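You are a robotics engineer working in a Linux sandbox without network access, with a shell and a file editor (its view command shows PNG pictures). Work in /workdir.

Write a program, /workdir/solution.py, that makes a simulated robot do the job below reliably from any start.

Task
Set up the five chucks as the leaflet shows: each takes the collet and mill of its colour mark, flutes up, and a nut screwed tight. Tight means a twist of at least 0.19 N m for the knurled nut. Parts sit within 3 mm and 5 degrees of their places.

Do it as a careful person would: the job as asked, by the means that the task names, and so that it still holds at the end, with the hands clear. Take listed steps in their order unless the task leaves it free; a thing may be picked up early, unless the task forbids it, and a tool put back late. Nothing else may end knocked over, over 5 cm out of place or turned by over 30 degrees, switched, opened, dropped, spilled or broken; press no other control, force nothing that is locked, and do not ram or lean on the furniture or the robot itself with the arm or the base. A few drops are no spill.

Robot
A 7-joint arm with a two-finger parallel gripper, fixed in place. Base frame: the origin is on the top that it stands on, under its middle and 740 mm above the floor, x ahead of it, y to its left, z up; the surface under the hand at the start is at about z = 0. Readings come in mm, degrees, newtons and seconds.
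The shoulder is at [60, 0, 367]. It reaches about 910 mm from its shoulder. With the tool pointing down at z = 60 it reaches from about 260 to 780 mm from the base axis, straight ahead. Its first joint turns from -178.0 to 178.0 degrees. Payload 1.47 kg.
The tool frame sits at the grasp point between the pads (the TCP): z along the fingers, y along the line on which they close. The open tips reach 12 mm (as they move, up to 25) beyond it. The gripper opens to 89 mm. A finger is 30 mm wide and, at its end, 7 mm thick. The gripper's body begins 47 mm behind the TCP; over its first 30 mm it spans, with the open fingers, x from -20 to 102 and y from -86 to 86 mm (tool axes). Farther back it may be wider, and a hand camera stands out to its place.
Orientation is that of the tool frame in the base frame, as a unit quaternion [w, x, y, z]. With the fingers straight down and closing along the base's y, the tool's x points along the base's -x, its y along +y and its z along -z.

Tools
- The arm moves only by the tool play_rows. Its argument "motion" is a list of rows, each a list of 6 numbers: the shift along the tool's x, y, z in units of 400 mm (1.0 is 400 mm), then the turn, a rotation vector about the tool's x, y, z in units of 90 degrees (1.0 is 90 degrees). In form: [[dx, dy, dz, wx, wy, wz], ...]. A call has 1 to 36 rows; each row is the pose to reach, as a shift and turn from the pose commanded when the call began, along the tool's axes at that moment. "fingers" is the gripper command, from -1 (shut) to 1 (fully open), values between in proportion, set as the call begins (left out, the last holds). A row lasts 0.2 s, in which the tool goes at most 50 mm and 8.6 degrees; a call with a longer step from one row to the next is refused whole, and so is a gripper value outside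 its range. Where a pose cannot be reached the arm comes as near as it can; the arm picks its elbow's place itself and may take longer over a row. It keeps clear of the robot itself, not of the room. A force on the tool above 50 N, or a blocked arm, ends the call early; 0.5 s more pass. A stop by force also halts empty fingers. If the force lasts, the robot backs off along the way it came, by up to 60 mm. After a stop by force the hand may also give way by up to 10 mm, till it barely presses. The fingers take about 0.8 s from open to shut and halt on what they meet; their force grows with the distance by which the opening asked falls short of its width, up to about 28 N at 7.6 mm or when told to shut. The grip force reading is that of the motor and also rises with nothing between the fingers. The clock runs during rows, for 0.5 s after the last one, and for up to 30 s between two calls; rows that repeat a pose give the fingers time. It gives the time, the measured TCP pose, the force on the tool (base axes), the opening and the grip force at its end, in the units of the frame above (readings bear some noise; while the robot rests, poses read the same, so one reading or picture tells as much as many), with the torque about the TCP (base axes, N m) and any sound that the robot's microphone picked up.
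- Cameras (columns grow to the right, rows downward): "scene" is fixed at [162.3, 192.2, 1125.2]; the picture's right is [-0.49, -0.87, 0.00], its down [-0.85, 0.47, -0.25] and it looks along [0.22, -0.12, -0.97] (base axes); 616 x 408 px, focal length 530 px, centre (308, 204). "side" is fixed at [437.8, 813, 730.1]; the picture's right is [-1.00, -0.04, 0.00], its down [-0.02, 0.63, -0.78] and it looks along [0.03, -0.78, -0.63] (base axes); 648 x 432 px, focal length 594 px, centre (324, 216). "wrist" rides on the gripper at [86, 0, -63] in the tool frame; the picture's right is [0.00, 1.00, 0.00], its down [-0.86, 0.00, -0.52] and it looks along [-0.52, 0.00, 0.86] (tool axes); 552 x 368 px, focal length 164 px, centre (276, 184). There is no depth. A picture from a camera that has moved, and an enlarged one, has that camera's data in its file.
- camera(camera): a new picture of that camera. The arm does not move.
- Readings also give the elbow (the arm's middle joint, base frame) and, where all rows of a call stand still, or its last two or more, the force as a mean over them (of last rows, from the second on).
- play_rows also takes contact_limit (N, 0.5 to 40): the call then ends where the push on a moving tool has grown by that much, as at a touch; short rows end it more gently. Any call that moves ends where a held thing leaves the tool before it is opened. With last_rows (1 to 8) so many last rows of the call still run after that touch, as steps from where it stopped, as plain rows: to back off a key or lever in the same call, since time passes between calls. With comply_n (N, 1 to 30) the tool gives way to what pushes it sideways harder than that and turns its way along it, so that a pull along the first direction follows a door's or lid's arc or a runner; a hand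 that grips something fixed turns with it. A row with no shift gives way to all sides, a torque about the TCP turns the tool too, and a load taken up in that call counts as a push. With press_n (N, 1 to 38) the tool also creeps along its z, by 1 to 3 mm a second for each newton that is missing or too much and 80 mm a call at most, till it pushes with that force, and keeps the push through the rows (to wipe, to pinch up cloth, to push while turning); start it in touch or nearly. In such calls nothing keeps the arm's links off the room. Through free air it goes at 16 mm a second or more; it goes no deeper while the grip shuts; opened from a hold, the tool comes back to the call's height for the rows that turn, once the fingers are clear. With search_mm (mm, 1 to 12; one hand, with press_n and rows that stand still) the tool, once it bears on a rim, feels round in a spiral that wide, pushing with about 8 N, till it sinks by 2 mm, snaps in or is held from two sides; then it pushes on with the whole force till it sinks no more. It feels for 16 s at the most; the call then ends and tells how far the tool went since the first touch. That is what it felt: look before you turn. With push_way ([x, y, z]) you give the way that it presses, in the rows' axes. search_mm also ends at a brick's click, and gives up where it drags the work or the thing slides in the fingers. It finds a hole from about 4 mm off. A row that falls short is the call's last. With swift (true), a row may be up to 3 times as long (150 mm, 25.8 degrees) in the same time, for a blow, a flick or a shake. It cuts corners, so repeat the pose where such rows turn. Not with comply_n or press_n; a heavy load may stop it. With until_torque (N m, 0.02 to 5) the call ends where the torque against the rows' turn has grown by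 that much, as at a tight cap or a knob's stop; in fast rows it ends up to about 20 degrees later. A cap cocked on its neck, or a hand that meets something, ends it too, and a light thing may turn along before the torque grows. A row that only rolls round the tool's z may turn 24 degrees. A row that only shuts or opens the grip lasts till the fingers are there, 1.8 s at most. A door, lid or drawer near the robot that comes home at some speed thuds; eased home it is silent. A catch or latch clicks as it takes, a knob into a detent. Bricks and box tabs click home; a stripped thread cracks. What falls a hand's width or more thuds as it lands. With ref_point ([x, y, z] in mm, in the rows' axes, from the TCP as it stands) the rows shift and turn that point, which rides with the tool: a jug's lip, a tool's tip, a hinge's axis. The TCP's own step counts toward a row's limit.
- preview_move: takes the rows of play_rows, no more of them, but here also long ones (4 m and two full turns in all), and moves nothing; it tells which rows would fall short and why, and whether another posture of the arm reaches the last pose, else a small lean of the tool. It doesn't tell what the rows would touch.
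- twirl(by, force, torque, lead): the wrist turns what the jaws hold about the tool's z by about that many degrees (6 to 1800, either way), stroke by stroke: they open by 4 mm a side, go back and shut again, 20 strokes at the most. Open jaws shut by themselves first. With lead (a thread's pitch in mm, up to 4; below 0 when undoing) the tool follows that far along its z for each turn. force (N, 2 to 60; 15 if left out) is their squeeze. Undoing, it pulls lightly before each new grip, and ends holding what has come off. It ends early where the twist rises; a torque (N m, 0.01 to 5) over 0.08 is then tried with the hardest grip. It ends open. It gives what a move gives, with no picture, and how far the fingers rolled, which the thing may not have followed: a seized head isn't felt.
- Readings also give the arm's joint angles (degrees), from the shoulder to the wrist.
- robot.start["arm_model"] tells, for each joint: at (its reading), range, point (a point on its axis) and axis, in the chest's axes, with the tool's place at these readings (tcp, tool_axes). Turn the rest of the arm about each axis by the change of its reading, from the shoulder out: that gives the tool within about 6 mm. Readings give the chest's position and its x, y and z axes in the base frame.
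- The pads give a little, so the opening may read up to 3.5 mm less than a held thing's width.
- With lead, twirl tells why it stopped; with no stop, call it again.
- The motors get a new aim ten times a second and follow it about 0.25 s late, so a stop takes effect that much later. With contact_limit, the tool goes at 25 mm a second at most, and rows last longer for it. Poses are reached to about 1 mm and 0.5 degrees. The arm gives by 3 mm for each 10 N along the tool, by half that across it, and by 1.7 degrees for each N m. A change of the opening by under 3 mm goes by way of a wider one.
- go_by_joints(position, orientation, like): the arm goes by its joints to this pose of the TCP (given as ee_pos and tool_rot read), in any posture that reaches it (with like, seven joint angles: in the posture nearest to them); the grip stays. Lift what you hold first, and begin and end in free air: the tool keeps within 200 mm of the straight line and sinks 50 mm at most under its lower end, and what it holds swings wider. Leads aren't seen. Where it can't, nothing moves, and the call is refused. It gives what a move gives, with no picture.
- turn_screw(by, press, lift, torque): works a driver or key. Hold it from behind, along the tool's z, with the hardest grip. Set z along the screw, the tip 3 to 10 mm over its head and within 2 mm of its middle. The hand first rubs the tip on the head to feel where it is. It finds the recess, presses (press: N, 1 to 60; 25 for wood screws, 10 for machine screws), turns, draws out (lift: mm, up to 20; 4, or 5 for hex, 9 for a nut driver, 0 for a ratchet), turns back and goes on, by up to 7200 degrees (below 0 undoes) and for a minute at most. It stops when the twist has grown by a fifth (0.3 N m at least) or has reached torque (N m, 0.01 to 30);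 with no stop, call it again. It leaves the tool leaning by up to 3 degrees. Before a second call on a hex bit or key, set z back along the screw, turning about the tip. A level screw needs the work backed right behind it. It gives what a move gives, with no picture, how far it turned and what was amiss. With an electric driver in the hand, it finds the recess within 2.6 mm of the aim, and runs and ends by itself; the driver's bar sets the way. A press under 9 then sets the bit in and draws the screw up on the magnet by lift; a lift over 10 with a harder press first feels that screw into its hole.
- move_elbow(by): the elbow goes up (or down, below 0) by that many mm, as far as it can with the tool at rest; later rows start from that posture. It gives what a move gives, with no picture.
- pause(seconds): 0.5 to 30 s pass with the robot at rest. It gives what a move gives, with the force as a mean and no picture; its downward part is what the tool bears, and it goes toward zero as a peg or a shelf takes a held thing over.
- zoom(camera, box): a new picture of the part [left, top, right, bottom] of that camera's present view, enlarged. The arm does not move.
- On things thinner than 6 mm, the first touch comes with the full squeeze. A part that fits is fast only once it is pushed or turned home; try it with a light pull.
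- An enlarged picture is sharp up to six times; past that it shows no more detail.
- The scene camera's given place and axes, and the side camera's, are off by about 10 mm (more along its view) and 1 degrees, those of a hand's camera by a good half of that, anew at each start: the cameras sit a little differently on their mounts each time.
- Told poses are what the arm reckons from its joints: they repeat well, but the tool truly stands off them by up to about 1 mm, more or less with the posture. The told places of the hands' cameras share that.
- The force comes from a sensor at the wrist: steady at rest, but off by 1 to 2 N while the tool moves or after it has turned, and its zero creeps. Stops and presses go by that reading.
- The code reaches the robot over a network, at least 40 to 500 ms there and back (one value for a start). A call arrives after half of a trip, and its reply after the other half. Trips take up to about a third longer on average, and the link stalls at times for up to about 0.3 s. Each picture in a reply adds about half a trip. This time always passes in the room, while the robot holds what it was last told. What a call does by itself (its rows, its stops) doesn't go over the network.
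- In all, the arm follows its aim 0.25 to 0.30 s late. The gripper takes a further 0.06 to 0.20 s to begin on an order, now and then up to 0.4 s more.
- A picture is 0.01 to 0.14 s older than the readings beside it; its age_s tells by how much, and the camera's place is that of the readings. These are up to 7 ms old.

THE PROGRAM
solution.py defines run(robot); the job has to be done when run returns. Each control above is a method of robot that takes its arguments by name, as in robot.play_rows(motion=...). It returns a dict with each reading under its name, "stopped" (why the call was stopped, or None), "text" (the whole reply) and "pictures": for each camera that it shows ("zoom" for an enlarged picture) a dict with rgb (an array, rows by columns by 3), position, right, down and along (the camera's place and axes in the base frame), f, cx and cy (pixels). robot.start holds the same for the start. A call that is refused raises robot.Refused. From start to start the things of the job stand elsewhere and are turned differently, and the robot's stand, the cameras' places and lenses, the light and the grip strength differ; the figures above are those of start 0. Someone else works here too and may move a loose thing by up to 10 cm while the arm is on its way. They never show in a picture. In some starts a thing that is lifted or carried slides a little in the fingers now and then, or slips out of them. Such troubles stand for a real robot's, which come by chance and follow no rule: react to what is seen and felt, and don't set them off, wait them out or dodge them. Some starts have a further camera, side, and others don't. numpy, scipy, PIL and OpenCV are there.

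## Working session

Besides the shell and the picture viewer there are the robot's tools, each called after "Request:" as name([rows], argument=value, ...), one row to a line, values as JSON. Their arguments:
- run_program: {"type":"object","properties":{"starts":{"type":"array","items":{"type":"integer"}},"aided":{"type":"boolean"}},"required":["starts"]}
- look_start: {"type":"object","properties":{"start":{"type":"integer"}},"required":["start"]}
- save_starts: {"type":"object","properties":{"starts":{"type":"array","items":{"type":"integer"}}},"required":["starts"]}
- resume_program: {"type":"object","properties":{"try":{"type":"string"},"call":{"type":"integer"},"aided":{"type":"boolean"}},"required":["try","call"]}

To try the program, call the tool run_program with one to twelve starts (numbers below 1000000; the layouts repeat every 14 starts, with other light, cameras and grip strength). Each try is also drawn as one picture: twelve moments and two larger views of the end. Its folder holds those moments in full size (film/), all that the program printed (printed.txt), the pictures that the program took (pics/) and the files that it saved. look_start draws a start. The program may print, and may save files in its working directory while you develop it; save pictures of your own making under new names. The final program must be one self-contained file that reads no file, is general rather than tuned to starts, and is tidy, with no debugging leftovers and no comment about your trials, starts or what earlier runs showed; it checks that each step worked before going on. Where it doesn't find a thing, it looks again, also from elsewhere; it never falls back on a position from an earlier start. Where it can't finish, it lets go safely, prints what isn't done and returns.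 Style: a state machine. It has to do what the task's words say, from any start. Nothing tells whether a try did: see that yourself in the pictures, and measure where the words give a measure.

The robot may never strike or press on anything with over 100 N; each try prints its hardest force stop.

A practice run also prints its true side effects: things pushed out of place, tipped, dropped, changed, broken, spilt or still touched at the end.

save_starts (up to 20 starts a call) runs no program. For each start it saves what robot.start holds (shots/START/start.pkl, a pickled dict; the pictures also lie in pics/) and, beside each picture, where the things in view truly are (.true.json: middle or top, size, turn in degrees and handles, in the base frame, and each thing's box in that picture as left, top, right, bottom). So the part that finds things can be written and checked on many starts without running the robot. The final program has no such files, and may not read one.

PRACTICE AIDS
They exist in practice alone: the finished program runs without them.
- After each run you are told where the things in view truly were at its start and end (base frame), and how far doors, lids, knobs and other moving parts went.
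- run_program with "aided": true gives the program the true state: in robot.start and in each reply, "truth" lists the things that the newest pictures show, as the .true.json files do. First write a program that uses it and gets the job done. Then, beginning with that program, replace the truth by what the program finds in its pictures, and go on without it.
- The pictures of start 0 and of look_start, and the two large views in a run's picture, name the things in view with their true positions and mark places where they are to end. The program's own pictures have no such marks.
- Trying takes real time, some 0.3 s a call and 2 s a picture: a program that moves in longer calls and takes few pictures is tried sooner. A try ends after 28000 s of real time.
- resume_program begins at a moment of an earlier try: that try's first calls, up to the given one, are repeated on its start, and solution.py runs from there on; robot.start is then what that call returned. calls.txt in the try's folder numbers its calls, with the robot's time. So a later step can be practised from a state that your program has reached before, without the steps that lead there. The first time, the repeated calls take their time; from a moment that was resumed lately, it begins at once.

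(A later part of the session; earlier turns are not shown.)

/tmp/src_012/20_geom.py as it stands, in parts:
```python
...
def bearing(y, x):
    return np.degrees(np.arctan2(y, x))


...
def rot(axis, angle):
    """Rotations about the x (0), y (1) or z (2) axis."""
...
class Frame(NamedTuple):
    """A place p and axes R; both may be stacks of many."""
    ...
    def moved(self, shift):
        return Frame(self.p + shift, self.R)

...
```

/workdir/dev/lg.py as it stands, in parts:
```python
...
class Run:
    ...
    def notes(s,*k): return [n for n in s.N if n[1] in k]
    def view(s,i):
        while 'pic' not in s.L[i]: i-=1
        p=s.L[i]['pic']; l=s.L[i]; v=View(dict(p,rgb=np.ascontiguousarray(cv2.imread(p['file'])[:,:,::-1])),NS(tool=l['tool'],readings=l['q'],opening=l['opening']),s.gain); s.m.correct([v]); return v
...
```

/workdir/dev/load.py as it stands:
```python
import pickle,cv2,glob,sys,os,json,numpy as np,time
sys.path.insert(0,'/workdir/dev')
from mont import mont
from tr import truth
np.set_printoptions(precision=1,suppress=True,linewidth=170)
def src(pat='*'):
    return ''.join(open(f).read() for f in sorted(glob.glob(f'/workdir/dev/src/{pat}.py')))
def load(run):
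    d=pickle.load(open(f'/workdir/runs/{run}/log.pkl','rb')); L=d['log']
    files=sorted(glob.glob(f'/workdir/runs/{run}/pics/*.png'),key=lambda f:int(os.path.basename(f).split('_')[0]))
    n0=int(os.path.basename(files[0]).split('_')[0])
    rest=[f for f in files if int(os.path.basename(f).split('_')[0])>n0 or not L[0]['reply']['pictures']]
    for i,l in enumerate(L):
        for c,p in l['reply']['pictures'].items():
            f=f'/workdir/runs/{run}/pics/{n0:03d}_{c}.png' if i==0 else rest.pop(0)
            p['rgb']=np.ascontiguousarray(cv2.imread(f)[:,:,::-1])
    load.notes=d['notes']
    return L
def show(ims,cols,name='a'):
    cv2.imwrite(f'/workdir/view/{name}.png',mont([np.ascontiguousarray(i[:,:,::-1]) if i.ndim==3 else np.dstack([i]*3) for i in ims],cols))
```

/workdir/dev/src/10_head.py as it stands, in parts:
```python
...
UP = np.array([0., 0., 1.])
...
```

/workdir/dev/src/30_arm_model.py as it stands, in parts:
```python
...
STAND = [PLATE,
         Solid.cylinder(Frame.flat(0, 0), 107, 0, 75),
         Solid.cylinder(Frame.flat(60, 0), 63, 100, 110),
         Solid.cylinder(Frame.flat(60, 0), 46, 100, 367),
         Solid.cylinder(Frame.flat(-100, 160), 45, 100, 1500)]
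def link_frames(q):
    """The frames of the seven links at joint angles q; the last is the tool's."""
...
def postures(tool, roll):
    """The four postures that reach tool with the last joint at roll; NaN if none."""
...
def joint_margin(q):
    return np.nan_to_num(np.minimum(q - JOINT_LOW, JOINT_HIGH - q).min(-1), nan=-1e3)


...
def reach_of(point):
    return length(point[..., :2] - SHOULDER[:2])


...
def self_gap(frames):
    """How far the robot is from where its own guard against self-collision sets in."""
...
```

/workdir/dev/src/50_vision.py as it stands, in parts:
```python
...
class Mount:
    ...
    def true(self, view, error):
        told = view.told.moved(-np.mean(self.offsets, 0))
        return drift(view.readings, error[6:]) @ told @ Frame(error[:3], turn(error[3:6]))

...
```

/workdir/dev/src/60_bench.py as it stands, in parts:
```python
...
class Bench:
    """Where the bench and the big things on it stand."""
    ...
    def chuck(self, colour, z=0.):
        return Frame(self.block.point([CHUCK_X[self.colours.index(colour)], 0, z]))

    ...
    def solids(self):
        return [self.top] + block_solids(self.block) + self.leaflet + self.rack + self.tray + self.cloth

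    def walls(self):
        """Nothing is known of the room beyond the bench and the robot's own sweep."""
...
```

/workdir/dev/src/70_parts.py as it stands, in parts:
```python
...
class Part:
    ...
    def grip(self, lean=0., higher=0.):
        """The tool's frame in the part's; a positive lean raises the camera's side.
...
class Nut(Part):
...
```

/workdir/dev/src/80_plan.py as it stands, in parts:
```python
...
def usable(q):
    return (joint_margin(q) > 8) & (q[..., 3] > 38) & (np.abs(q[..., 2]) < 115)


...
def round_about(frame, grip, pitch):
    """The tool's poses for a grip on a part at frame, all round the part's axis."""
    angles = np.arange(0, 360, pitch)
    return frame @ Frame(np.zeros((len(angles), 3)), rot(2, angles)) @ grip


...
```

Request:
run_program(starts=[121,122,123,124], aided=true)

```text
start 121: the program ran to its end; ended at 1079 s after 616 calls; force stops 0; side effects: none; picture: runs/013_start121/film.png
truly, at the start (base frame, mm): chuck setting block middle [351.0, 28.0, 46.0], turned -136.0 degrees; red-topped collet middle [538.0, 44.0, 20.0], turned 82.0 degrees; red-banded mill middle [589.0, 302.0, 47.0], turned -135.0 degrees; yellow-topped collet middle [473.0, 327.0, 20.0], turned 86.0 degrees; yellow-banded mill middle [747.0, 144.0, 41.0], turned -135.0 degrees; green-topped collet middle [474.0, -21.0, 20.0], turned -48.0 degrees; green-banded mill middle [668.0, 223.0, 51.0], turned -135.0 degrees; blue-topped collet middle [770.0, 13.0, 20.0], turned 59.0 degrees; blue-banded mill middle [629.0, 262.0, 43.0], turned -135.0 degrees; white-topped collet middle [761.0, 225.0, 20.0], turned -23.0 degrees; white-banded mill middle [708.0, 183.0, 48.0], turned -135.0 degrees; knurled nut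 middle [138.0, -152.0, 19.0], turned -135.0 degrees; knurled nut middle [73.0, -395.0, 11.0], turned 41.0 degrees; knurled nut middle [198.0, -212.0, 19.0], turned -135.0 degrees; knurled nut middle [332.0, -158.0, 11.0], turned -117.0 degrees; knurled nut middle [329.0, -371.0, 11.0], turned -58.0 degrees
truly, at the end (base frame, mm): chuck setting block middle [351.0, 28.0, 46.0], turned -136.0 degrees; red-topped collet middle [468.0, 143.0, 82.0], turned 120.0 degrees; red-banded mill middle [468.0, 142.0, 104.0], turned -151.0 degrees; yellow-topped collet middle [410.0, 85.0, 82.0], turned 70.0 degrees; yellow-banded mill middle [410.0, 85.0, 98.0], turned -105.0 degrees; green-topped collet middle [351.0, 28.0, 82.0], turned -76.0 degrees; green-banded mill middle [351.0, 28.0, 108.0], turned -158.0 degrees; blue-topped collet middle [292.0, -28.0, 82.0], turned 100.0 degrees; blue-banded mill middle [292.0, -28.0, 100.0], turned -157.0 degrees; white-topped collet middle [232.0, -85.0, 82.0], turned 82.0 degrees; white-banded mill middle [232.0, -85.0, 105.0], turned -23.0 degrees; knurled nut middle [13.0, -326.0, 11.0], turned -39.0 degrees; knurled nut middle [351.0, 28.0, 92.0], turned -115.0 degrees; knurled nut middle [292.0, -29.0, 91.0], turned 75.0 degrees; knurled nut middle [410.0, 85.0, 92.0], turned 59.0 degrees; knurled nut middle [468.0, 142.0, 92.0], turned 157.0 degrees
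park: the nut of the white chuck had to be set down again
park: the nut of the white chuck had to be set down again
park: the nut of the white chuck had to be set down again
park: the nut of the white chuck had to be set down again
park: the nut of the white chuck had to be set down again
park: the nut of the white chuck had to be set down again
park: the nut of the white chuck had to be set down again
park: the nut of the white chuck had to be set down again
park: the nut of the white chuck had to be set down again
not done: the nut of the white chuck
calls 617 wall 1810 cpu 116

start 122: the program ran to its end; ended at 950 s after 522 calls; force stops 0; side effects: none; picture: runs/013_start122/film.png
truly, at the start (base frame, mm): chuck setting block middle [344.0, 36.0, 46.0], turned -122.0 degrees; red-topped collet middle [770.0, 8.0, 20.0], turned -67.0 degrees; red-banded mill middle [589.0, 302.0, 47.0], turned -135.0 degrees; yellow-topped collet middle [532.0, 245.0, 25.0], turned -135.0 degrees; yellow-banded mill middle [747.0, 144.0, 41.0], turned -135.0 degrees; green-topped collet middle [572.0, 206.0, 25.0], turned -135.0 degrees; green-banded mill middle [668.0, 223.0, 51.0], turned -135.0 degrees; blue-topped collet middle [790.0, 234.0, 20.0], turned 143.0 degrees; blue-banded mill middle [629.0, 262.0, 43.0], turned -135.0 degrees; white-topped collet middle [507.0, 314.0, 20.0], turned -11.0 degrees; white-banded mill middle [708.0, 183.0, 48.0], turned -135.0 degrees; knurled nut middle [110.0, -167.0, 19.0], turned -130.0 degrees; knurled nut middle [92.0, -255.0, 19.0], turned -130.0 degrees; knurled nut middle [198.0, -287.0, 19.0], turned 31.0 degrees; knurled nut middle [132.0, -408.0, 11.0], turned -17.0 degrees; knurled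 nut middle [302.0, -386.0, 11.0], turned 58.0 degrees
truly, at the end (base frame, mm): chuck setting block middle [344.0, 36.0, 46.0], turned -122.0 degrees; red-topped collet middle [429.0, 176.0, 82.0], turned 38.0 degrees; red-banded mill middle [429.0, 176.0, 104.0], turned -112.0 degrees; yellow-topped collet middle [387.0, 106.0, 82.0], turned -122.0 degrees; yellow-banded mill middle [387.0, 106.0, 98.0], turned -141.0 degrees; green-topped collet middle [343.0, 36.0, 82.0], turned -133.0 degrees; green-banded mill middle [344.0, 36.0, 108.0], turned -164.0 degrees; blue-topped collet middle [301.0, -33.0, 82.0], turned -123.0 degrees; blue-banded mill middle [301.0, -33.0, 100.0], turned -97.0 degrees; white-topped collet middle [258.0, -103.0, 82.0], turned -33.0 degrees; white-banded mill middle [258.0, -102.0, 105.0], turned -156.0 degrees; knurled nut middle [257.0, -103.0, 91.0], turned 105.0 degrees; knurled nut middle [300.0, -33.0, 92.0], turned 141.0 degrees; knurled nut middle [344.0, 36.0, 92.0], turned -144.0 degrees; knurled nut middle [430.0, 176.0, 91.0], turned 179.0 degrees; knurled nut middle [387.0, 106.0, 92.0], turned -124.0 degrees
insert: the mill of the green chuck does not go home
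calls 523 wall 1877 cpu 94

start 123: the program ran to its end; ended at 1067 s after 616 calls; force stops 0; side effects: none; picture: runs/013_start123/film.png
truly, at the start (base frame, mm): chuck setting block middle [337.0, 21.0, 46.0], turned -132.0 degrees; red-topped collet middle [529.0, 61.0, 20.0], turned 149.0 degrees; red-banded mill middle [589.0, 302.0, 47.0], turned -135.0 degrees; yellow-topped collet middle [789.0, 255.0, 20.0], turned -156.0 degrees; yellow-banded mill middle [747.0, 144.0, 41.0], turned -135.0 degrees; green-topped collet middle [414.0, -59.0, 20.0], turned 52.0 degrees; green-banded mill middle [668.0, 223.0, 51.0], turned -135.0 degrees; blue-topped collet middle [324.0, 196.0, 20.0], turned 75.0 degrees; blue-banded mill middle [629.0, 262.0, 43.0], turned -135.0 degrees; white-topped collet middle [415.0, 285.0, 20.0], turned -153.0 degrees; white-banded mill middle [708.0, 183.0, 48.0], turned -135.0 degrees; knurled nut middle [138.0, -152.0, 19.0], turned -135.0 degrees; knurled nut middle [353.0, -381.0, 11.0], turned 17.0 degrees; knurled nut middle [361.0, -140.0, 11.0], turned 75.0 degrees; knurled nut middle [205.0, -451.0, 11.0], turned -1.0 degrees; knurled nut middle [219.0, -302.0, 19.0], turned 167.0 degrees
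truly, at the end (base frame, mm): chuck setting block middle [337.0, 21.0, 46.0], turned -132.0 degrees; red-topped collet middle [447.0, 144.0, 82.0], turned 172.0 degrees; red-banded mill middle [447.0, 144.0, 104.0], turned -121.0 degrees; yellow-topped collet middle [392.0, 83.0, 82.0], turned 126.0 degrees; yellow-banded mill middle [392.0, 83.0, 98.0], turned -91.0 degrees; green-topped collet middle [338.0, 21.0, 82.0], turned 74.0 degrees; green-banded mill middle [338.0, 21.0, 108.0], turned -136.0 degrees; blue-topped collet middle [283.0, -40.0, 82.0], turned 18.0 degrees; blue-banded mill middle [282.0, -40.0, 100.0], turned -130.0 degrees; white-topped collet middle [228.0, -102.0, 82.0], turned -67.0 degrees; white-banded mill middle [228.0, -101.0, 105.0], turned -30.0 degrees; knurled nut middle [312.0, -393.0, 11.0], turned -64.0 degrees; knurled nut middle [337.0, 21.0, 92.0], turned -169.0 degrees; knurled nut middle [392.0, 82.0, 92.0], turned -139.0 degrees; knurled nut middle [446.0, 144.0, 92.0], turned -168.0 degrees; knurled nut middle [283.0, -40.0, 91.0], turned -6.0 degrees
park: the nut of the white chuck had to be set down again
park: the nut of the white chuck had to be set down again
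park: the nut of the white chuck had to be set down again
park: the nut of the white chuck had to be set down again
park: the nut of the white chuck had to be set down again
park: the nut of the white chuck had to be set down again
park: the nut of the white chuck had to be set down again
park: the nut of the white chuck had to be set down again
park: the nut of the white chuck had to be set down again
not done: the nut of the white chuck
calls 617 wall 1810 cpu 111

start 124: the program ran to its end; ended at 920 s after 511 calls; force stops 0; side effects: none; picture: runs/013_start124/film.png
truly, at the start (base frame, mm): chuck setting block middle [399.0, 71.0, 46.0], turned -137.0 degrees; red-topped collet middle [828.0, 16.0, 20.0], turned -176.0 degrees; red-banded mill middle [621.0, 351.0, 47.0], turned -133.0 degrees; yellow-topped collet middle [597.0, 119.0, 20.0], turned -18.0 degrees; yellow-banded mill middle [785.0, 199.0, 41.0], turned -133.0 degrees; green-topped collet middle [325.0, 156.0, 20.0], turned 10.0 degrees; green-banded mill middle [703.0, 275.0, 51.0], turned -133.0 degrees; blue-topped collet middle [785.0, 54.0, 20.0], turned -142.0 degrees; blue-banded mill middle [662.0, 313.0, 43.0], turned -133.0 degrees; white-topped collet middle [551.0, 389.0, 20.0], turned 63.0 degrees; white-banded mill middle [744.0, 237.0, 48.0], turned -133.0 degrees; knurled nut middle [218.0, 72.0, 11.0], turned 101.0 degrees; knurled nut middle [131.0, -213.0, 19.0], turned -122.0 degrees; knurled nut middle [355.0, -135.0, 11.0], turned 48.0 degrees; knurled nut middle [386.0, -348.0, 11.0], turned 122.0 degrees; knurled nut middle [258.0, -418.0, 11.0], turned -91.0 degrees
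truly, at the end (base frame, mm): chuck setting block middle [399.0, 71.0, 46.0], turned -137.0 degrees; red-topped collet middle [520.0, 183.0, 82.0], turned -84.0 degrees; red-banded mill middle [520.0, 183.0, 104.0], turned -156.0 degrees; yellow-topped collet middle [459.0, 127.0, 82.0], turned 4.0 degrees; yellow-banded mill middle [459.0, 127.0, 98.0], turned -103.0 degrees; green-topped collet middle [400.0, 71.0, 82.0], turned -18.0 degrees; green-banded mill middle [400.0, 71.0, 108.0], turned -178.0 degrees; blue-topped collet middle [340.0, 15.0, 82.0], turned 22.0 degrees; blue-banded mill middle [340.0, 15.0, 100.0], turned -171.0 degrees; white-topped collet middle [279.0, -40.0, 82.0], turned 63.0 degrees; white-banded mill middle [279.0, -40.0, 105.0], turned -35.0 degrees; knurled nut middle [399.0, 71.0, 92.0], turned -122.0 degrees; knurled nut middle [520.0, 182.0, 92.0], turned 101.0 degrees; knurled nut middle [279.0, -40.0, 92.0], turned -139.0 degrees; knurled nut middle [339.0, 15.0, 92.0], turned -84.0 degrees; knurled nut middle [460.0, 127.0, 92.0], turned 149.0 degrees
grasp: the fingers did not close on the collet of the white chuck
calls 512 wall 1663 cpu 105
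```

```bash
cd /workdir/dev; cat lg.py; cat src/30_arm_model.py
```

```text
from load import *
exec(src())
from types import SimpleNamespace as NS
def thaw(x):
    if isinstance(x,dict) and 'F' in x: return Frame(*x['F'])
    if isinstance(x,list): return [thaw(y) for y in x]
    return x
def toolof(r): return Frame(np.array(r['ee_pos']),Rotation.from_quat(np.roll(r['tool_rot'],-1)).as_matrix())
class Run:
    def __init__(s,name):
        s.name=name=name if '_start' in name else name.replace('_','_start')
        d=pickle.load(open(f'/workdir/runs/{name}/log.pkl','rb')); s.L=d['log']; s.N=thaw(d['notes']); s.m=Mount()
        files=sorted(glob.glob(f'/workdir/runs/{name}/pics/*.png'),key=lambda f:int(os.path.basename(f).split('_')[0]))
        n0=int(os.path.basename(files[0]).split('_')[0]); rest=[f for f in files if int(os.path.basename(f).split('_')[0])>n0 or not s.L[0]['reply']['pictures']]
        for i,l in enumerate(s.L):
            r=l['reply']
            if 'ee_pos' in r: tool,o,q=toolof(r),r['opening'],np.array(r['joint angles'])
            l['tool'],l['opening'],l['q']=tool,o,q
            for c,p in r['pictures'].items():
                p['file']=f'/workdir/runs/{name}/pics/{n0:03d}_{c}.png' if i==0 else rest.pop(0)
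                if c=='wrist' or l['kw'].get('camera')=='wrist': s.m.compare(Frame(np.array(p['position'])),tool); l['pic']=p
        for n in s.notes('mount'): s.m.error=np.r_[n[2],np.zeros(7)][:13]
        if os.path.exists(f'/tmp/cal_{name}.pkl'): s.m.error,s.block=thaw(list(pickle.load(open(f'/tmp/cal_{name}.pkl','rb'))))
        s.bias=np.mean(s.m.offsets,0); s.gain=1.
        W=[i for i,l in enumerate(s.L) if l['name']=='camera' and 'pic' in l][:7]
        if W: s.gain=np.median([s.view(i).gain*np.ones(3) for i in W],0)
    def notes(s,*k): return [n for n in s.N if n[1] in k]
    def view(s,i):
        while 'pic' not in s.L[i]: i-=1
        p=s.L[i]['pic']; l=s.L[i]; v=View(dict(p,rgb=np.ascontiguousarray(cv2.imread(p['file'])[:,:,::-1])),NS(tool=l['tool'],readings=l['q'],opening=l['opening']),s.gain); s.m.correct([v]); return v
    def brief(s,i):
        l=s.L[i]; r=l['reply']; kw={k:(np.round(v,1).tolist() if k in('like','position') else v) for k,v in l['kw'].items() if k not in('motion','orientation','camera','position')}
        if 'motion' in l['kw']: kw['m']=(len(l['kw']['motion']),(np.array(l['kw']['motion'][-1])*[400,400,400,90,90,90]).round(1).tolist())
        x=[t[:90] for t in r.get('text','').split('\n') if any(w in t for w in('stop','reach','sound','went','hear'))]
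        return ' '.join(map(str,[i,l['name'],kw,'->',r.get('refused','')]+([r['ee_pos'],'F',r['force'],'o',r['opening'],l['q'].round()] if 'ee_pos' in r else [])+x))
def draw(v,solids,im=None,col=(255,0,255)):
    im=v.rgb.clip(0,255).astype(np.uint8) if im is None else im
    for s in solids:
        if s.round:
            for z in (s.low[2],s.high[2]): cv2.polylines(im,[np.int32(np.clip(v.project(s.frame.points(circle(s.high[0],z))),-5e3,5e3)*16)],True,col,1,cv2.LINE_AA,4)
        else:
            P=grid(*zip(s.low,s.high)); u=np.int32(np.clip(v.project(s.frame.points(P)),-5e3,5e3)*16)
            for i in range(8):
                for j in range(i):
                    if (P[i]!=P[j]).sum()==1: cv2.line(im,tuple(u[i]),tuple(u[j]),col,1,cv2.LINE_AA,4)
    return im
if __name__=='__main__':
    R=Run(sys.argv[1])
    if len(sys.argv)>2:
        for i in range(int(sys.argv[2]),int(sys.argv[3])):
            for n in R.notes('state','trouble'):
                if n[0]==i: print('  #',n[1:])
            print(R.brief(i))
    else:
        for n in R.notes('trouble'): print(n)
# --------------------------------------------------------- model of the arm

SHOULDER = np.array([60., 0., 367.])
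UPPER, UPPER_OFFSET, FORE, FORE_OFFSET = 293., 52.5, 342.5, 77.5
WRIST_TO_TOOL = np.array([-76., 0., 246.8])
JOINT_LOW = np.array([-175., -116, -175, -3, -175, -25, -175])
JOINT_HIGH = np.array([175., 118, 175, 181, 175, 178, 175])
WIDE = 88.
PLATE = Solid(Frame.flat(0, 0), (-145, -128, 75), (135, 205, 100))
STAND = [PLATE,
         Solid.cylinder(Frame.flat(0, 0), 107, 0, 75),
         Solid.cylinder(Frame.flat(60, 0), 63, 100, 110),
         Solid.cylinder(Frame.flat(60, 0), 46, 100, 367),
         Solid.cylinder(Frame.flat(-100, 160), 45, 100, 1500)]


def link_frames(q):
    """The frames of the seven links at joint angles q; the last is the tool's."""
    q = np.asarray(q, float)
    R1 = rot(2, q[..., 0])
    R2 = R1 @ rot(1, q[..., 1])
    R3 = R2 @ rot(2, q[..., 2])
    R4 = R3 @ rot(1, q[..., 3])
    R5 = R4 @ rot(2, q[..., 4])
    R6 = R5 @ rot(1, q[..., 5])
    elbow = SHOULDER + R3 @ [UPPER_OFFSET, 0, UPPER]
    wrist = elbow + R4 @ [-FORE_OFFSET, 0, FORE]
    shoulder = np.broadcast_to(SHOULDER, elbow.shape)
    return [Frame(shoulder, R1), Frame(shoulder, R2), Frame(elbow, R3), Frame(elbow, R4),
            Frame(wrist, R5), Frame(wrist, R6),
            Frame(wrist + R6 @ WRIST_TO_TOOL, R6 @ rot(2, q[..., 6] + 180))]


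def tool_at(q):
    return link_frames(q)[-1]


def drift(readings, errors):
    """What takes a told pose to the true one, if the joints' readings have these errors."""
    return tool_at(readings + errors) @ tool_at(readings).inverse()


def postures(tool, roll):
    """The four postures that reach tool with the last joint at roll; NaN if none."""
    R6 = tool.R @ rot(2, 180 - roll)
    span = tool.p - R6 @ WRIST_TO_TOOL - SHOULDER
    way = unit(span)
    upper, fore = np.hypot(UPPER, UPPER_OFFSET), np.hypot(FORE, FORE_OFFSET)
    crank = np.arctan2(FORE_OFFSET, FORE)
    found = []
    with np.errstate(invalid='ignore', divide='ignore'):
        bend = np.arccos((length(span) ** 2 - upper ** 2 - fore ** 2) / (2 * upper * fore))
        q4 = np.degrees(bend + np.arctan2(UPPER_OFFSET, UPPER) + crank)
        cone = np.arctan2(upper * np.sin(bend), fore + upper * np.cos(bend)) + crank
        along = (R6[..., 1] * way).sum(-1)
        across = R6[..., 1] - along[..., None] * way
        share = (-along / (length(across) * np.tan(cone)))[..., None]
        across = unit(across)
        for side in (1, -1):
            out = share * across + side * np.sqrt(1 - share ** 2) * np.cross(way, across)
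            z4 = np.cos(cone)[..., None] * way + np.sin(cone)[..., None] * out
            y4 = np.cross(way, out)
            R4 = np.stack([np.cross(y4, z4), y4, z4], -1)
            R3, W = R4 @ rot(1, -q4), transposed(R4) @ R6
            q1 = bearing(R3[..., 1, 2], R3[..., 0, 2])
            q2 = angle_between(R3[..., 2], UP)
            q3 = bearing(R3[..., 2, 1], -R3[..., 2, 0])
            rest = [q4, bearing(-W[..., 0, 1], W[..., 1, 1]), bearing(-W[..., 2, 0], W[..., 2, 2]),
                    np.broadcast_to(roll, q1.shape)]
            found.append(np.stack([q1, q2, q3] + rest, -1))
            found.append(np.stack([wrap(q1 + 180), -q2, wrap(q3 + 180)] + rest, -1))
    return np.stack(found, -2)


def nearest_posture(tool, q):
    """The posture nearest to q that reaches tool with the same last joint."""
    options = postures(tool, q[..., 6])
    change = np.nan_to_num(np.abs(options - q[..., None, :]).max(-1), nan=1e3)
    return np.take_along_axis(options, change.argmin(-1)[..., None, None], -2)[..., 0, :]


def plain_posture(azimuth, reach, height, lean=0., roll=0.):
    """The arm in one upright plane, with the tool leaning outward by lean."""
    tool = Frame(np.array([SHOULDER[0] + reach, 0., height]), rot(1, -lean) @ rot(0, 180))
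    options = postures(tool, np.array(0.))
    q = options[np.nan_to_num(np.abs(options[:, [0, 2, 4]]).sum(1), nan=1e3).argmin()]
    return q + [azimuth, 0, 0, 0, 0, 0, roll]


def joint_margin(q):
    return np.nan_to_num(np.minimum(q - JOINT_LOW, JOINT_HIGH - q).min(-1), nan=-1e3)


def azimuth_of(point):
    return bearing(point[..., 1] - SHOULDER[1], point[..., 0] - SHOULDER[0])


def reach_of(point):
    return length(point[..., :2] - SHOULDER[:2])


def tip_reach(opening):
    """How far the fingertips stand beyond the tool's origin."""
    return np.sqrt(55 ** 2 - (opening / 2 - 9) ** 2) - 30


def beads(start, end, radius, end_radius=None):
    """A row of spheres, each as x, y, z and radius."""
    end_radius = end_radius or radius
    count = int(np.ceil(length(np.subtract(end, start)) / (.9 * min(radius, end_radius)))) + 1
    return np.c_[np.linspace(start, end, count), np.linspace(radius, end_radius, count)]


LINK_SPHERES = [
    beads((0, -8, 0), (0, 60, 0), 47),
    np.r_[beads((0, 75, 0), (0, 70, 110), 42), beads((0, 40, 135), (0, 0, 140), 47),
          beads((0, 0, 170), (0, 0, 200), 47)],
    np.r_[beads((-52, 0, -80), (-52, 0, 0), 47), beads((0, 15, 0), (0, -60, 0), 45)],
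    np.r_[beads((0, -70, 0), (-65, -65, 75), 40), beads((-77, 0, 90), (-77, 0, 180), 43)],
    np.r_[beads((0, -15, -140), (0, -70, -75), 32, 22), beads((0, -75, -55), (0, -75, -30), 22),
          beads((0, -58, 0), (0, -30, 0), 38)],
    np.r_[beads((0, 0, 0), (0, 22, 0), 39), beads((-38, 10, 0), (-38, 10, 30), 40),
          beads((-76, 0, -10), (-76, 0, 100), 39)]]
PALM_SPHERES = np.r_[beads((0, -30, -70), (0, 30, -70), 23), beads((0, -24, -100), (0, 24, -100), 30),
                     beads((0, -10, -130), (0, 10, -130), 38), beads((-42, 0, -95), (-42, 0, -110), 20),
                     beads((50, 0, -114), (72, 0, -98), 11), [[91, 0, -80, 24]]]


@lru_cache
def finger_spheres(opening):
    half, tip = opening / 2, tip_reach(opening)
    knuckle = np.arctan2(tip + 30, half - 9) - np.radians(24.5)
    one = [[x, half + 3.5, tip - back, 4] for x in (-12, -4, 4, 12) for back in (3, 10)]
    one += [[x, half + 7.5, tip - back, 8] for x in (-8, 8) for back in (19, 33)]
    one += [[x, half + out, tip - back, 10] for x in (-7, 7) for out, back in ((12, 48), (24, 62))]
    one += [[0, 33 + 49 * np.cos(knuckle), -91 + 49 * np.sin(knuckle), 10.5]]
    return np.r_[one, np.multiply(one, [1, -1, 1, 1])]


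def hand_spheres(opening, load=None):
    spheres = [finger_spheres(round(float(opening))), PALM_SPHERES]
    return np.concatenate(spheres if load is None else spheres + [load])


def gap(frame, spheres, solids):
    """The least distance between the solids and the spheres that ride on frame."""
    return (distance_to(solids, frame.points(spheres[:, :3])) - spheres[:, 3]).min(-1)


def arm_gap(frames, solids):
    centres = np.concatenate([frames[k].points(LINK_SPHERES[k][:, :3]) for k in range(2, 6)], -2)
    return (distance_to(solids, centres) - np.concatenate(LINK_SPHERES[2:])[:, 3]).min(-1)


def self_gap(frames):
    """How far the robot is from where its own guard against self-collision sets in."""
    guarded = [spheres + [0, 0, 0, 24] for spheres in LINK_SPHERES]
    guarded.append(np.r_[finger_spheres(WIDE)[::2] + [0, 0, 0, 10], PALM_SPHERES + [0, 0, 0, 22]])
    gaps = []
    for k in range(2, 7):
        centres = frames[k].points(guarded[k][:, :3])
        nearest = distance_to(STAND, centres)
        for j in range(k - 2 if k > 4 else k - 3):
            others = frames[j].points(LINK_SPHERES[j][:, :3])
            between = length(centres[..., None, :] - others[..., None, :, :]) - LINK_SPHERES[j][:, 3]
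            nearest = np.minimum(nearest, between.min(-1))
        gaps.append((nearest - guarded[k][:, 3]).min(-1))
    return np.min(gaps, 0)
```

```bash
cd /workdir/dev; cat src/40_motion.py; cat ev.py
```

```text
# ------------------------------------------------------------------ motion

class Space(NamedTuple):
    """What a move has to keep clear of, and the spheres of the hand that moves."""
    things: list
    walls: list
    hand: np.ndarray

    def gaps(self, q):
        """The clearances from the things, from the walls and from the robot itself."""
        frames = link_frames(q)
        return np.stack([np.minimum(gap(frames[6], self.hand, solids), arm_gap(frames, solids) - 8)
                         for solids in (self.things, self.walls)] + [self_gap(frames)], -1)


class Router:
    """Finds a chain of straight joint moves from one posture to another."""
    MARGINS = np.array([25., 10., 12.])
    WEIGHTS = np.array([1, 1, .8, .8, .5, .5, .3])

    def __init__(self, space, start, goal):
        self.space, self.start, self.goal = space, start, goal
        self.ends = [(tool_at(q).p, space.gaps(q)) for q in (start, goal)]

    def clear(self, qs):
        place = tool_at(qs).p
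        need = self.MARGINS
        for end, gaps in self.ends:
            need = np.minimum(need, gaps - 3 + .06 * length(place - end)[:, None])
        return (self.space.gaps(qs) >= need).all(-1)

    def joined(self, a, b):
        qs = np.linspace(a, b, int(np.abs(b - a).max() / 2.5) + 3)[1:-1]
        return self.clear(qs[::5]).all() and self.clear(qs).all()

    def cost(self, *stops):
        return length(np.diff(stops, axis=0) * self.WEIGHTS).sum()

    def stopovers(self):
        """Postures by which a route may go: the likely ones first, then scattered ones."""
        likely, scattered, chance = [], [], np.random.default_rng(0)
        for share in (0, .5, 1):
            between = self.start + share * (self.goal - self.start)
            tool = tool_at(between)
            outward = rot(2, azimuth_of(tool.p))
            for shift in grid((120, 0, -80, -180), (0, -100, 100), (0, 60, 130, 220)):
                likely.append(nearest_posture(tool.moved(outward @ shift), between))
            for reach, height, lean in product((330, 430, 530), (230, 330, 430), (0, 25)):
                likely.append(plain_posture(azimuth_of(tool.p), reach, height, lean, between[6]))
            scattered += list(between + chance.normal(0, 12, (100, 7)) / self.WEIGHTS)
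        for stops in map(np.array, (likely, scattered)):
            stops = stops[joint_margin(stops) > 5]
            yield from sorted(stops[self.clear(stops)], key=lambda stop: self.cost(self.start, stop, self.goal))

    def extend(self, ways, stop):
        """Leads one of the known ways from an end on to stop, if that can be done."""
        for way in ways[:1] + sorted(ways[1:], key=lambda way: self.cost(way[-1], stop))[:2]:
            if self.joined(way[-1], stop):
                ways.append(way + [stop])
                return ways[-1]
        return None

    def straighten(self, stops):
        for k in range(len(stops) - 1, 1, -1):
            if self.joined(stops[0], stops[k]):
                return stops[:1] + self.straighten(stops[k:])
        return stops[:1] + self.straighten(stops[1:]) if stops else []

    def find(self):
        if self.joined(self.start, self.goal):
            return [self.start, self.goal]
        ways_out, ways_in = [[self.start]], [[self.goal]]
        for stop in self.stopovers():
            out, back = self.extend(ways_out, stop), self.extend(ways_in, stop)
            if out and back:
                return self.straighten(out + back[-2::-1])
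        raise NoWay("there is no clear route")


def short_legs(a, b):
    """Splits a joint move until the tool stays near the straight line on each leg."""
    place = tool_at(np.linspace(a, b, 11)).p
    stray = length(place - np.linspace(place[0], place[-1], 11)).max()
    sink = min(place[0, 2], place[-1, 2]) - place[:, 2].min()
    if stray < 140 and sink < 30:
        return [b]
    return short_legs(a, (a + b) / 2) + short_legs((a + b) / 2, b)


class Arm:
    """The robot's controls, with the latest readings and the commanded pose."""

    def __init__(self, robot):
        self.robot = robot
        self.joint_errors = np.zeros(7)
        self.read(robot.start)
        self.aim = self.tool

    def read(self, reply):
        self.reply = reply
        axes = Rotation.from_quat(np.roll(reply["tool_rot"], -1)).as_matrix()
        self.told = Frame(np.array(reply["ee_pos"], float), axes)
        self.readings = np.array(reply["joint angles"], float)
        self.tool = drift(self.readings, self.joint_errors) @ self.told
        self.q = self.readings + self.joint_errors
        self.opening = reply["opening"]
        self.force = np.array(reply.get("mean force", reply["force"]), float)
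        self.torque = np.array(reply["wrist_torque"], float)

    def call(self, control, goal, **arguments):
        """Runs a control that is to end at goal, and tells whether it got there."""
        try:
            self.read(getattr(self.robot, control)(**arguments))
        except self.robot.Refused as refusal:
            raise NoWay(f"{control} was refused: {refusal}") from None
        halted = self.reply["stopped"] or any(word in self.reply["text"] for word in ("stopped", "out of reach"))
        arrived = not halted and length(self.tool.p - goal.p) < 6
        self.aim = goal if arrived else self.tool
        return arrived

    def line(self, goal, step=35., turn_step=8., opening=None, **options):
        """Moves the tool straight to goal, by at most step and turn_step a row."""
        change = self.aim.inverse() @ goal
        shift, twist = change.p, turn_of(change.R)
        count = int(np.clip(np.ceil(max(length(shift) / step, length(twist) / turn_step)), 1, 36))
        rows = np.outer(np.arange(1, count + 1) / count, np.r_[shift / 400, twist / 90])
        if opening is not None:
            options["fingers"] = float(np.clip(opening / 44.4 - 1, -1, 1))
        return self.call("play_rows", goal, motion=rows.tolist(), **options)

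    def move(self, goal, **options):
        if not self.line(goal, **options):
            raise Trouble("a move through free air ended early")

    def roll(self, angle, step, lead=0., **options):
        """Turns the tool about its z, advancing by lead a turn; gives how far it turned."""
        start, joint = self.aim, self.q[6]
        shares = np.linspace(0, 1, int(np.ceil(abs(angle) / step)) + 1)[1:]
        goal = start @ Frame(UP * lead * angle / 360, rot(2, angle))
        rows = np.outer(shares, [0, 0, lead * angle / 360 / 400, 0, 0, angle / 90])
        if not self.call("play_rows", goal, motion=rows.tolist(), **options):
            x, y, _ = self.tool.R[:, 0] @ start.R
            angle = self.q[6] - joint + wrap(bearing(y, x) - self.q[6] + joint)
            self.aim = start @ Frame(UP * lead * angle / 360, rot(2, angle))
        return angle

    def grip(self, opening):
        self.line(self.aim, opening=opening)

    def feel_down(self, width):
        """Presses down and feels round in a spiral until what is held sinks in."""
        self.call("play_rows", self.aim, motion=[[0] * 6] * 10, press_n=5, search_mm=min(width, 8),
                  push_way=(-UP @ self.aim.R).tolist())
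        self.aim = self.tool

    def rest(self):
        self.call("pause", self.aim, seconds=.5)

    def travel(self, goal, space, detours=3):
        """Goes by the joints to the posture goal, clear of everything in space.

        If a leg is refused, the tool follows the same path by rows instead.
        """
        stops = Router(space, self.q, goal).find()
        legs = [q for a, b in zip(stops, stops[1:]) for q in short_legs(a, b)]
        for q in legs:
            told = tool_at(q - self.joint_errors)
            quaternion = np.roll(Rotation.from_matrix(told.R).as_quat(), 1)
            try:
                arrived = self.call("go_by_joints", tool_at(q), position=told.p.tolist(),
                                    orientation=quaternion.tolist(), like=q.tolist())
            except NoWay:
                if not detours:
                    raise
                for passed in np.linspace(self.q, q, int(np.abs(q - self.q).max() / 15) + 2)[1:]:
                    self.move(tool_at(passed))
                if q is not goal:
                    self.travel(goal, space, detours - 1)
                return
            if not arrived:
                raise Trouble("a move by the joints ended early")


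# summary of runs: python ev.py 011
from lg import *
import re
for d in sorted(glob.glob(f'/workdir/runs/{sys.argv[1]}_start*'),key=lambda d:int(d.split('start')[-1])):
    name=os.path.basename(d); s=int(name.split('start')[-1])
    if not os.path.exists(d+'/log.pkl'): print(name,'no log'); continue
    D=pickle.load(open(d+'/log.pkl','rb')); N=thaw(D['notes']); L=D['log']
    tight=[(round(n[2]),round(n[3],2)) for n in N if n[1]=='tight']
    print(s,'L%d'%(s%14),'t',round(max(l['reply'].get('time',0) for l in L)),'surveys',sum(n[1:3]==['state','SURVEY'] for n in N),'searches',sum(n[1:3]==['state','SEARCH'] for n in N),'exam',sum(n[1]=='examine' for n in N),'feel',sum('search_mm' in l['kw'] for l in L),'ref',sum('refused' in l['reply'] for l in L),' '.join('%d/%.2f'%t for t in tight))
```

```bash
cd /workdir/dev; cat > y1.py <<'E'
from lg import *
def bench_of(R):
    S=R.notes('state'); i1=[n[0] for n in S if n[2]=='MAP'][0]
    return Bench([R.view(k) for k in range(i1) if R.L[k]['name']=='camera'],[R.view(k) for k in range(i1) if R.L[k]['name']=='zoom'])
if __name__=='__main__':
  for s in sys.argv[1:]:
    R=Run(s); B=bench_of(R); pickle.dump(None,open('/tmp/z','wb'))
    c=B.chuck('white'); p=Nut('white'); g=p.grip(); sol=B.solids()+STAND+B.walls()
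    rel=round_about(c.moved(UP*85),g,7.5)
    print(s,c.p.round(),reach_of(c.p).round())
    for z in (0,40,91):
        t=rel.moved(UP*z)
        rolls=np.arange(-148,148,3.)
        qs=postures(Frame(t.p[:,None],t.R[:,None]),rolls).reshape(48,-1,7)
        out=[]
        for k in range(0,48,2):
            q=qs[k][usable(qs[k])]; q=q[link_frames(q)[3].p[:,2]>290]
            out.append(int(self_gap(link_frames(q)).max()) if len(q) else None)
        print(z,out)
    print('x heading',[int(bearing(*rel.R[k,1::-1,0])) for k in range(0,48,2)])
    print([ (n[0],n[2][0] if n[2] else None) for n in R.notes('place')][-7:])
E
python y1.py 013_121 013_123 013_122
```

```text
013_121 [233. -85.   0.] 193.0
0 [None, None, None, None, None, None, None, None, None, None, None, None, None, None, None, None, None, None, None, None, None, None, None, None]
40 [None, None, None, None, None, None, None, None, None, None, None, None, None, None, None, None, None, None, None, None, None, None, None, None]
91 [49, 49, 49, 49, 49, 49, 49, 49, 35, 18, 10, 12, -5, -5, -5, -5, 46, 49, 49, 49, 49, 49, 49, 49]
x heading [0, 14, 29, 45, 59, 75, 90, 105, 119, 135, 150, 165, 180, -165, -149, -135, -120, -105, -90, -75, -59, -45, -30, -14]
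[(197, np.float64(0.8171728701553159)), (214, np.float64(8.04468168254937)), (233, np.float64(0.02044454403617588)), (252, np.float64(2.0229644138579914)), (301, np.float64(4.196779821435673)), (346, np.float64(4.074600053663483)), (391, np.float64(9.410217803102995))]
013_123 [ 229. -102.    0.] 197.0
0 [None, None, None, None, None, None, None, None, None, None, None, None, None, None, None, None, None, None, None, None, None, None, None, None]
40 [None, None, None, None, None, None, None, None, None, None, None, None, None, None, None, None, None, None, None, None, None, None, None, None]
91 [52, 52, 52, 52, 52, 52, 52, 52, 33, 19, 14, 20, -1, -1, -1, -1, 52, 52, 52, 52, 52, 52, 52, 52]
x heading [0, 14, 29, 45, 59, 75, 90, 105, 119, 135, 150, 165, 180, -165, -149, -135, -120, -105, -90, -75, -59, -45, -30, -14]
[(193, np.float64(1.4001351224479646)), (211, np.float64(7.445827587119514)), (231, np.float64(0.04914688979952032)), (250, np.float64(2.5817609858291504)), (300, np.float64(4.676576384660705)), (349, np.float64(10.847117340175785)), (395, np.float64(3.994933146066555))]
013_122 [ 259. -103.    0.] 224.0
0 [46, 46, 46, 46, 46, 46, 46, 46, 46, 46, 41, 44, 2, 2, 2, 2, 46, 46, 46, 46, 46, 46, 46, 46]
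40 [54, 54, 54, 54, 54, 54, 54, 54, 54, 47, 41, 44, 9, 9, 9, 9, 54, 54, 54, 54, 54, 54, 54, 54]
91 [75, 75, 75, 75, 75, 75, 75, 75, 63, 47, 41, 44, 34, 34, 48, 61, 72, 75, 75, 75, 75, 75, 75, 75]
x heading [0, 14, 29, 45, 59, 75, 90, 105, 119, 135, 150, 165, 180, -165, -149, -135, -120, -105, -90, -75, -59, -45, -30, -14]
[(230, np.float64(7.9357285478743345)), (250, np.float64(0.04970697781209524)), (269, np.float64(3.422198038943705)), (318, np.float64(2.46873955470809)), (367, np.float64(4.8464140846079315)), (414, np.float64(8.101933155822426)), (479, np.float64(9.489898962758016))]
```

```bash
cd /workdir/dev; cat > y2.py <<'E'
from lg import *
st=pickle.load(open('/workdir/shots/9/start.pkl','rb'))
print([j['range'] for j in st['arm_model']['joints']] if 'joints' in st['arm_model'] else st['arm_model'])
for reach,z in ((193,91),(193,96),(197,96),(200,60),(185,96)):
  for head in (0,60,90,120,180):
    t=Frame(np.array([60+reach,0,z*1.]),rot(2,head)@rot(0,180))
    qs=postures(t,np.arange(-175,175,1.)).reshape(-1,7); qs=qs[np.isfinite(qs).all(1)]
    qs=qs[(np.abs(qs[:,2])<115)&(link_frames(qs)[3].p[:,2]>290)]
    m=joint_margin(qs); k=m.argmax(); print(reach,z,head,m[k].round(1),qs[k].round(0),self_gap(link_frames(qs[k])).round())
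E
python y2.py; python - <<'E'
import json,glob
for s in range(14):
    T=json.load(open(glob.glob(f'/workdir/shots/{s}/pics/*scene.true.json')[0]))
    T=T if isinstance(T,list) else T.get('things',T)
    b=[t for t in T if 'block' in t['name']][0]
    import numpy as np
    c=np.array(b.get('middle',b.get('centre'))); a=np.radians(b.get('turn',b.get('turn_deg',b.get('yaw',0))))
    e=[c[:2]+k*164*np.array([np.cos(a),np.sin(a)]) for k in (1,-1)]
    print(s,[ (x.round().tolist(),round(np.linalg.norm(x-[60,0]))) for x in e])
E
```

```text
{'at': [14.72, 3.46, 16.57, 116.19, -1.2, 60.45, -148.18], 'range': [[-175.0, 175.0], [-116.0, 118.0], [-175.0, 175.0], [-3.0, 181.0], [-175.0, 175.0], [-95.0, 178.0], [-175.0, 175.0]], 'point': [[60.0, 0.0, 0.0], [60.0, 0.0, 0.0], [77.1, 4.5, 292.5], [121.9, 31.7, 289.5], [408.4, 207.7, 188.2], [408.4, 207.7, 188.2], [473.1, 247.8, 91.3]], 'axis': [[0.0, 0.0, 1.0], [-0.254, 0.9672, 0.0], [0.0584, 0.0153, 0.9982], [-0.5188, 0.8547, 0.0172], [0.7395, 0.4588, -0.4925], [-0.5277, 0.8494, -0.001], [0.0013, -0.0004, -1.0]], 'slides': [False, False, False, False, False, False, False], 'tcp': [473.3, 247.7, -58.5], 'tool_axes': [[-1.0, -0.0005, -0.0013], [-0.0005, 1.0, -0.0004], [0.0013, -0.0004, -1.0]]}
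193 91 0 9.1 [ -18.   10.   23.  155.  165.  -16. -161.] 63.0
193 91 60 9.1 [-18.  10.  23. 155. 165. -16. 139.] 49.0
193 91 90 9.1 [-18.  10.  23. 155. 165. -16. 109.] 44.0
193 91 120 9.1 [-18.  10.  23. 155. 165. -16.  79.] 49.0
193 91 180 9.1 [  18.   10.  -23.  155. -165.  -16.  -19.] 10.0
193 96 0 8.1 [  20.    9.  -24.  155. -167.  -17.  163.] 63.0
193 96 60 8.1 [-20.   9.  24. 155. 167. -17. 137.] 52.0
193 96 90 8.1 [-20.   9.  24. 155. 167. -17. 107.] 48.0
193 96 120 8.1 [-20.   9.  24. 155. 167. -17.  77.] 52.0
193 96 180 8.1 [  20.    9.  -24.  155. -167.  -17.  -17.] 10.0
197 96 0 7.8 [  19.   10.  -24.  154. -167.  -17.  163.] 67.0
197 96 60 7.8 [  19.   10.  -24.  154. -167.  -17.  103.] 55.0
197 96 90 7.8 [-19.  10.  24. 154. 167. -17. 107.] 51.0
197 96 120 7.8 [  19.   10.  -24.  154. -167.  -17.   43.] 55.0
197 96 180 7.8 [  19.   10.  -24.  154. -167.  -17.  -17.] 14.0
200 60 0 14.8 [   5.   18.  -12.  153. -160.  -10.  154.] 58.0
200 60 60 14.8 [   5.   18.  -12.  153. -160.  -10.   94.] 43.0
200 60 90 14.8 [   5.   18.  -12.  153. -160.  -10.   64.] 38.0
200 60 120 14.8 [   5.   18.  -12.  153. -160.  -10.   34.] 43.0
200 60 180 14.8 [ -5.  18.  12. 153. 160. -10.  26.] 6.0
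185 96 0 8.6 [ -22.    8.   27.  157.  166.  -16. -162.] 55.0
185 96 60 8.6 [  22.    8.  -27.  157. -166.  -16.  102.] 46.0
185 96 90 8.6 [-22.   8.  27. 157. 166. -16. 108.] 42.0
185 96 120 8.6 [  22.    8.  -27.  157. -166.  -16.   42.] 46.0
185 96 180 8.6 [-22.   8.  27. 157. 166. -16.  18.] 2.0
0 [([261.0, -114.0], 231), ([485.0, 126.0], 443)]
1 [([241.0, -116.0], 215), ([477.0, 112.0], 432)]
2 [([206.0, -245.0], 285), ([534.0, -245.0], 534)]
3 [([401.0, 6.0], 341), ([195.0, 260.0], 293)]
4 [([282.0, -50.0], 228), ([518.0, 178.0], 491)]
5 [([462.0, 145.0], 427), ([234.0, -91.0], 196)]
6 [([274.0, -57.0], 222), ([502.0, 179.0], 477)]
7 [([284.0, -63.0], 233), ([516.0, 169.0], 486)]
8 [([257.0, -503.0], 541), ([229.0, -177.0], 244)]
9 [([233.0, -86.0], 193), ([469.0, 142.0], 433)]
10 [([257.0, -103.0], 222), ([431.0, 175.0], 410)]
11 [([227.0, -101.0], 195), ([447.0, 143.0], 412)]
12 [([279.0, -41.0], 223), ([519.0, 183.0], 494)]
13 [([206.0, -195.0], 244), ([534.0, -195.0], 513)]
```

```bash
cd /workdir/dev; cat > y2.py <<'E'
from lg import *
for reach,z in ((193,91),(200,60),(185,91),(215,91),(222,91)):
  for head in (0,90,135):
    t=Frame(np.array([60+reach,0,z*1.]),rot(2,head)@rot(0,180))
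    qs=postures(t,np.arange(-175,175,1.)).reshape(-1,7); qs=qs[np.isfinite(qs).all(1)]
    qs=qs[(np.abs(qs[:,2])<115)&(link_frames(qs)[3].p[:,2]>290)&(np.abs(qs[:,4])<100)]
    m=joint_margin(qs); k=m.argmax(); k2=np.abs(qs[:,2]).argmin(); print(reach,z,head,m[k].round(1),qs[k].round(0),self_gap(link_frames(qs[k])).round(),qs[k2].round(0),self_gap(link_frames(qs[k2])).round())
R=Run('013_121')
for n in R.notes('place'):
    if n[2][2] is not None: print(n[0],round(n[2][0],1),np.round(n[2][2]))
print(max((l['q'][3],i) for i,l in enumerate(R.L)))
R=Run('013_122')
print(max((l['q'][3],i) for i,l in enumerate(R.L)), R.L[490]['q'])
E
python y2.py
```

```text
193 91 0 5.0 [125.  63. -86. 176.  92.  62. -51.] -74.0 [  0. -12.   0. 184.   0.   9.   0.] 8.0
193 91 90 5.0 [ 125.   63.  -86.  176.   92.   62. -141.] -74.0 [  0. -12.   0. 184.  -0.   9. -90.] 8.0
193 91 135 5.0 [-125.   63.   86.  176.  -92.   62.  -84.] -33.0 [   0.  -12.    0.  184.   -0.    9. -135.] 8.0
200 60 0 10.3 [ 98.  28. -69. 171.  93.  26. -62.] 2.0 [  0.   5.  -0. 180.   0.  -5.   0.] 15.0
200 60 90 10.3 [  98.   28.  -69.  171.   93.   26. -152.] 2.0 [  0.   5.  -0. 180.  -0.  -5. -90.] 15.0
200 60 135 10.3 [-98.  28.  69. 171. -93.  26. -73.] -1.0 [  -0.    5.    0.  180.   -0.   -5. -135.] 15.0
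185 91 0 3.3 [127.  59. -88. 178.  91.  59. -50.] -84.0 [  0. -14.   0. 185.   0.   9.   0.] 0.0
185 91 90 3.3 [ 127.   59.  -88.  178.   91.   59. -140.] -84.0 [  0. -14.   0. 185.  -0.   9. -90.] 0.0
185 91 135 3.3 [-127.   59.   88.  178.  -91.   59.  -85.] -39.0 [   0.  -14.    0.  185.   -0.    9. -135.] 0.0
215 91 0 9.3 [118.  70. -84. 172.  93.  70. -53.] -48.0 [  0.  -8.   0. 179.   0.   9.   0.] 30.0
215 91 90 9.3 [ 118.   70.  -84.  172.   93.   70. -143.] -48.0 [  0.  -8.   0. 179.  -0.   9. -90.] 30.0
215 91 135 9.3 [-118.   70.   84.  172.  -93.   70.  -82.] -14.0 [   0.   -8.    0.  179.   -0.    9. -135.] 30.0
222 91 0 10.6 [117.  79. -83. 170.  95.  78. -53.] -46.0 [  0.  -7.   0. 178.   0.   9.   0.] 37.0
222 91 90 10.6 [ 117.   79.  -83.  170.   95.   78. -143.] -46.0 [  0.  -7.   0. 178.  -0.   9. -90.] 37.0
222 91 135 10.6 [-117.   79.   83.  170.  -95.   78.  -82.] -8.0 [   0.   -7.   -0.  178.   -0.    9. -135.] 37.0
59 3.5 [ 22.   9.  -3. 136.   1.  35.  -4.]
79 4.3 [  6. -16.  -1. 164.  -1.  31.  32.]
98 3.5 [ 24.  -3. -10. 151.  -1.  32.  -1.]
118 9.0 [ 35. -43. -55. 172. -48.  49.  -4.]
139 11.0 [  13.  -45.  -54.  172.  -39.   58. -136.]
160 0.0 [ 16.   4.   3. 135.  -0.  41.   8.]
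178 5.5 [ 35. -53. -49. 170. -44.  60.  18.]
197 0.8 [  5. -23.   1. 162.   0.  41.   5.]
214 8.0 [  12.  -54.  -48.  169.  -35.   68. -132.]
233 0.0 [ 12.  -9.   1. 149.   1.  39. -28.]
252 2.0 [  12.    3.    7.  134.   -0.   43. -134.]
301 4.2 [  7. -24.  -1. 162.  -1.  42. -98.]
346 4.1 [  13.  -10.    1.  149.    0.   41. -148.]
391 9.4 [  36.  -55.  -49.  169.  -45.   63. -142.]
(np.float64(176.2), 417)
(np.float64(175.5), 491) [ 11.6 -23.7 -55.4 175.5 -48.3  26.7  84.9]
```

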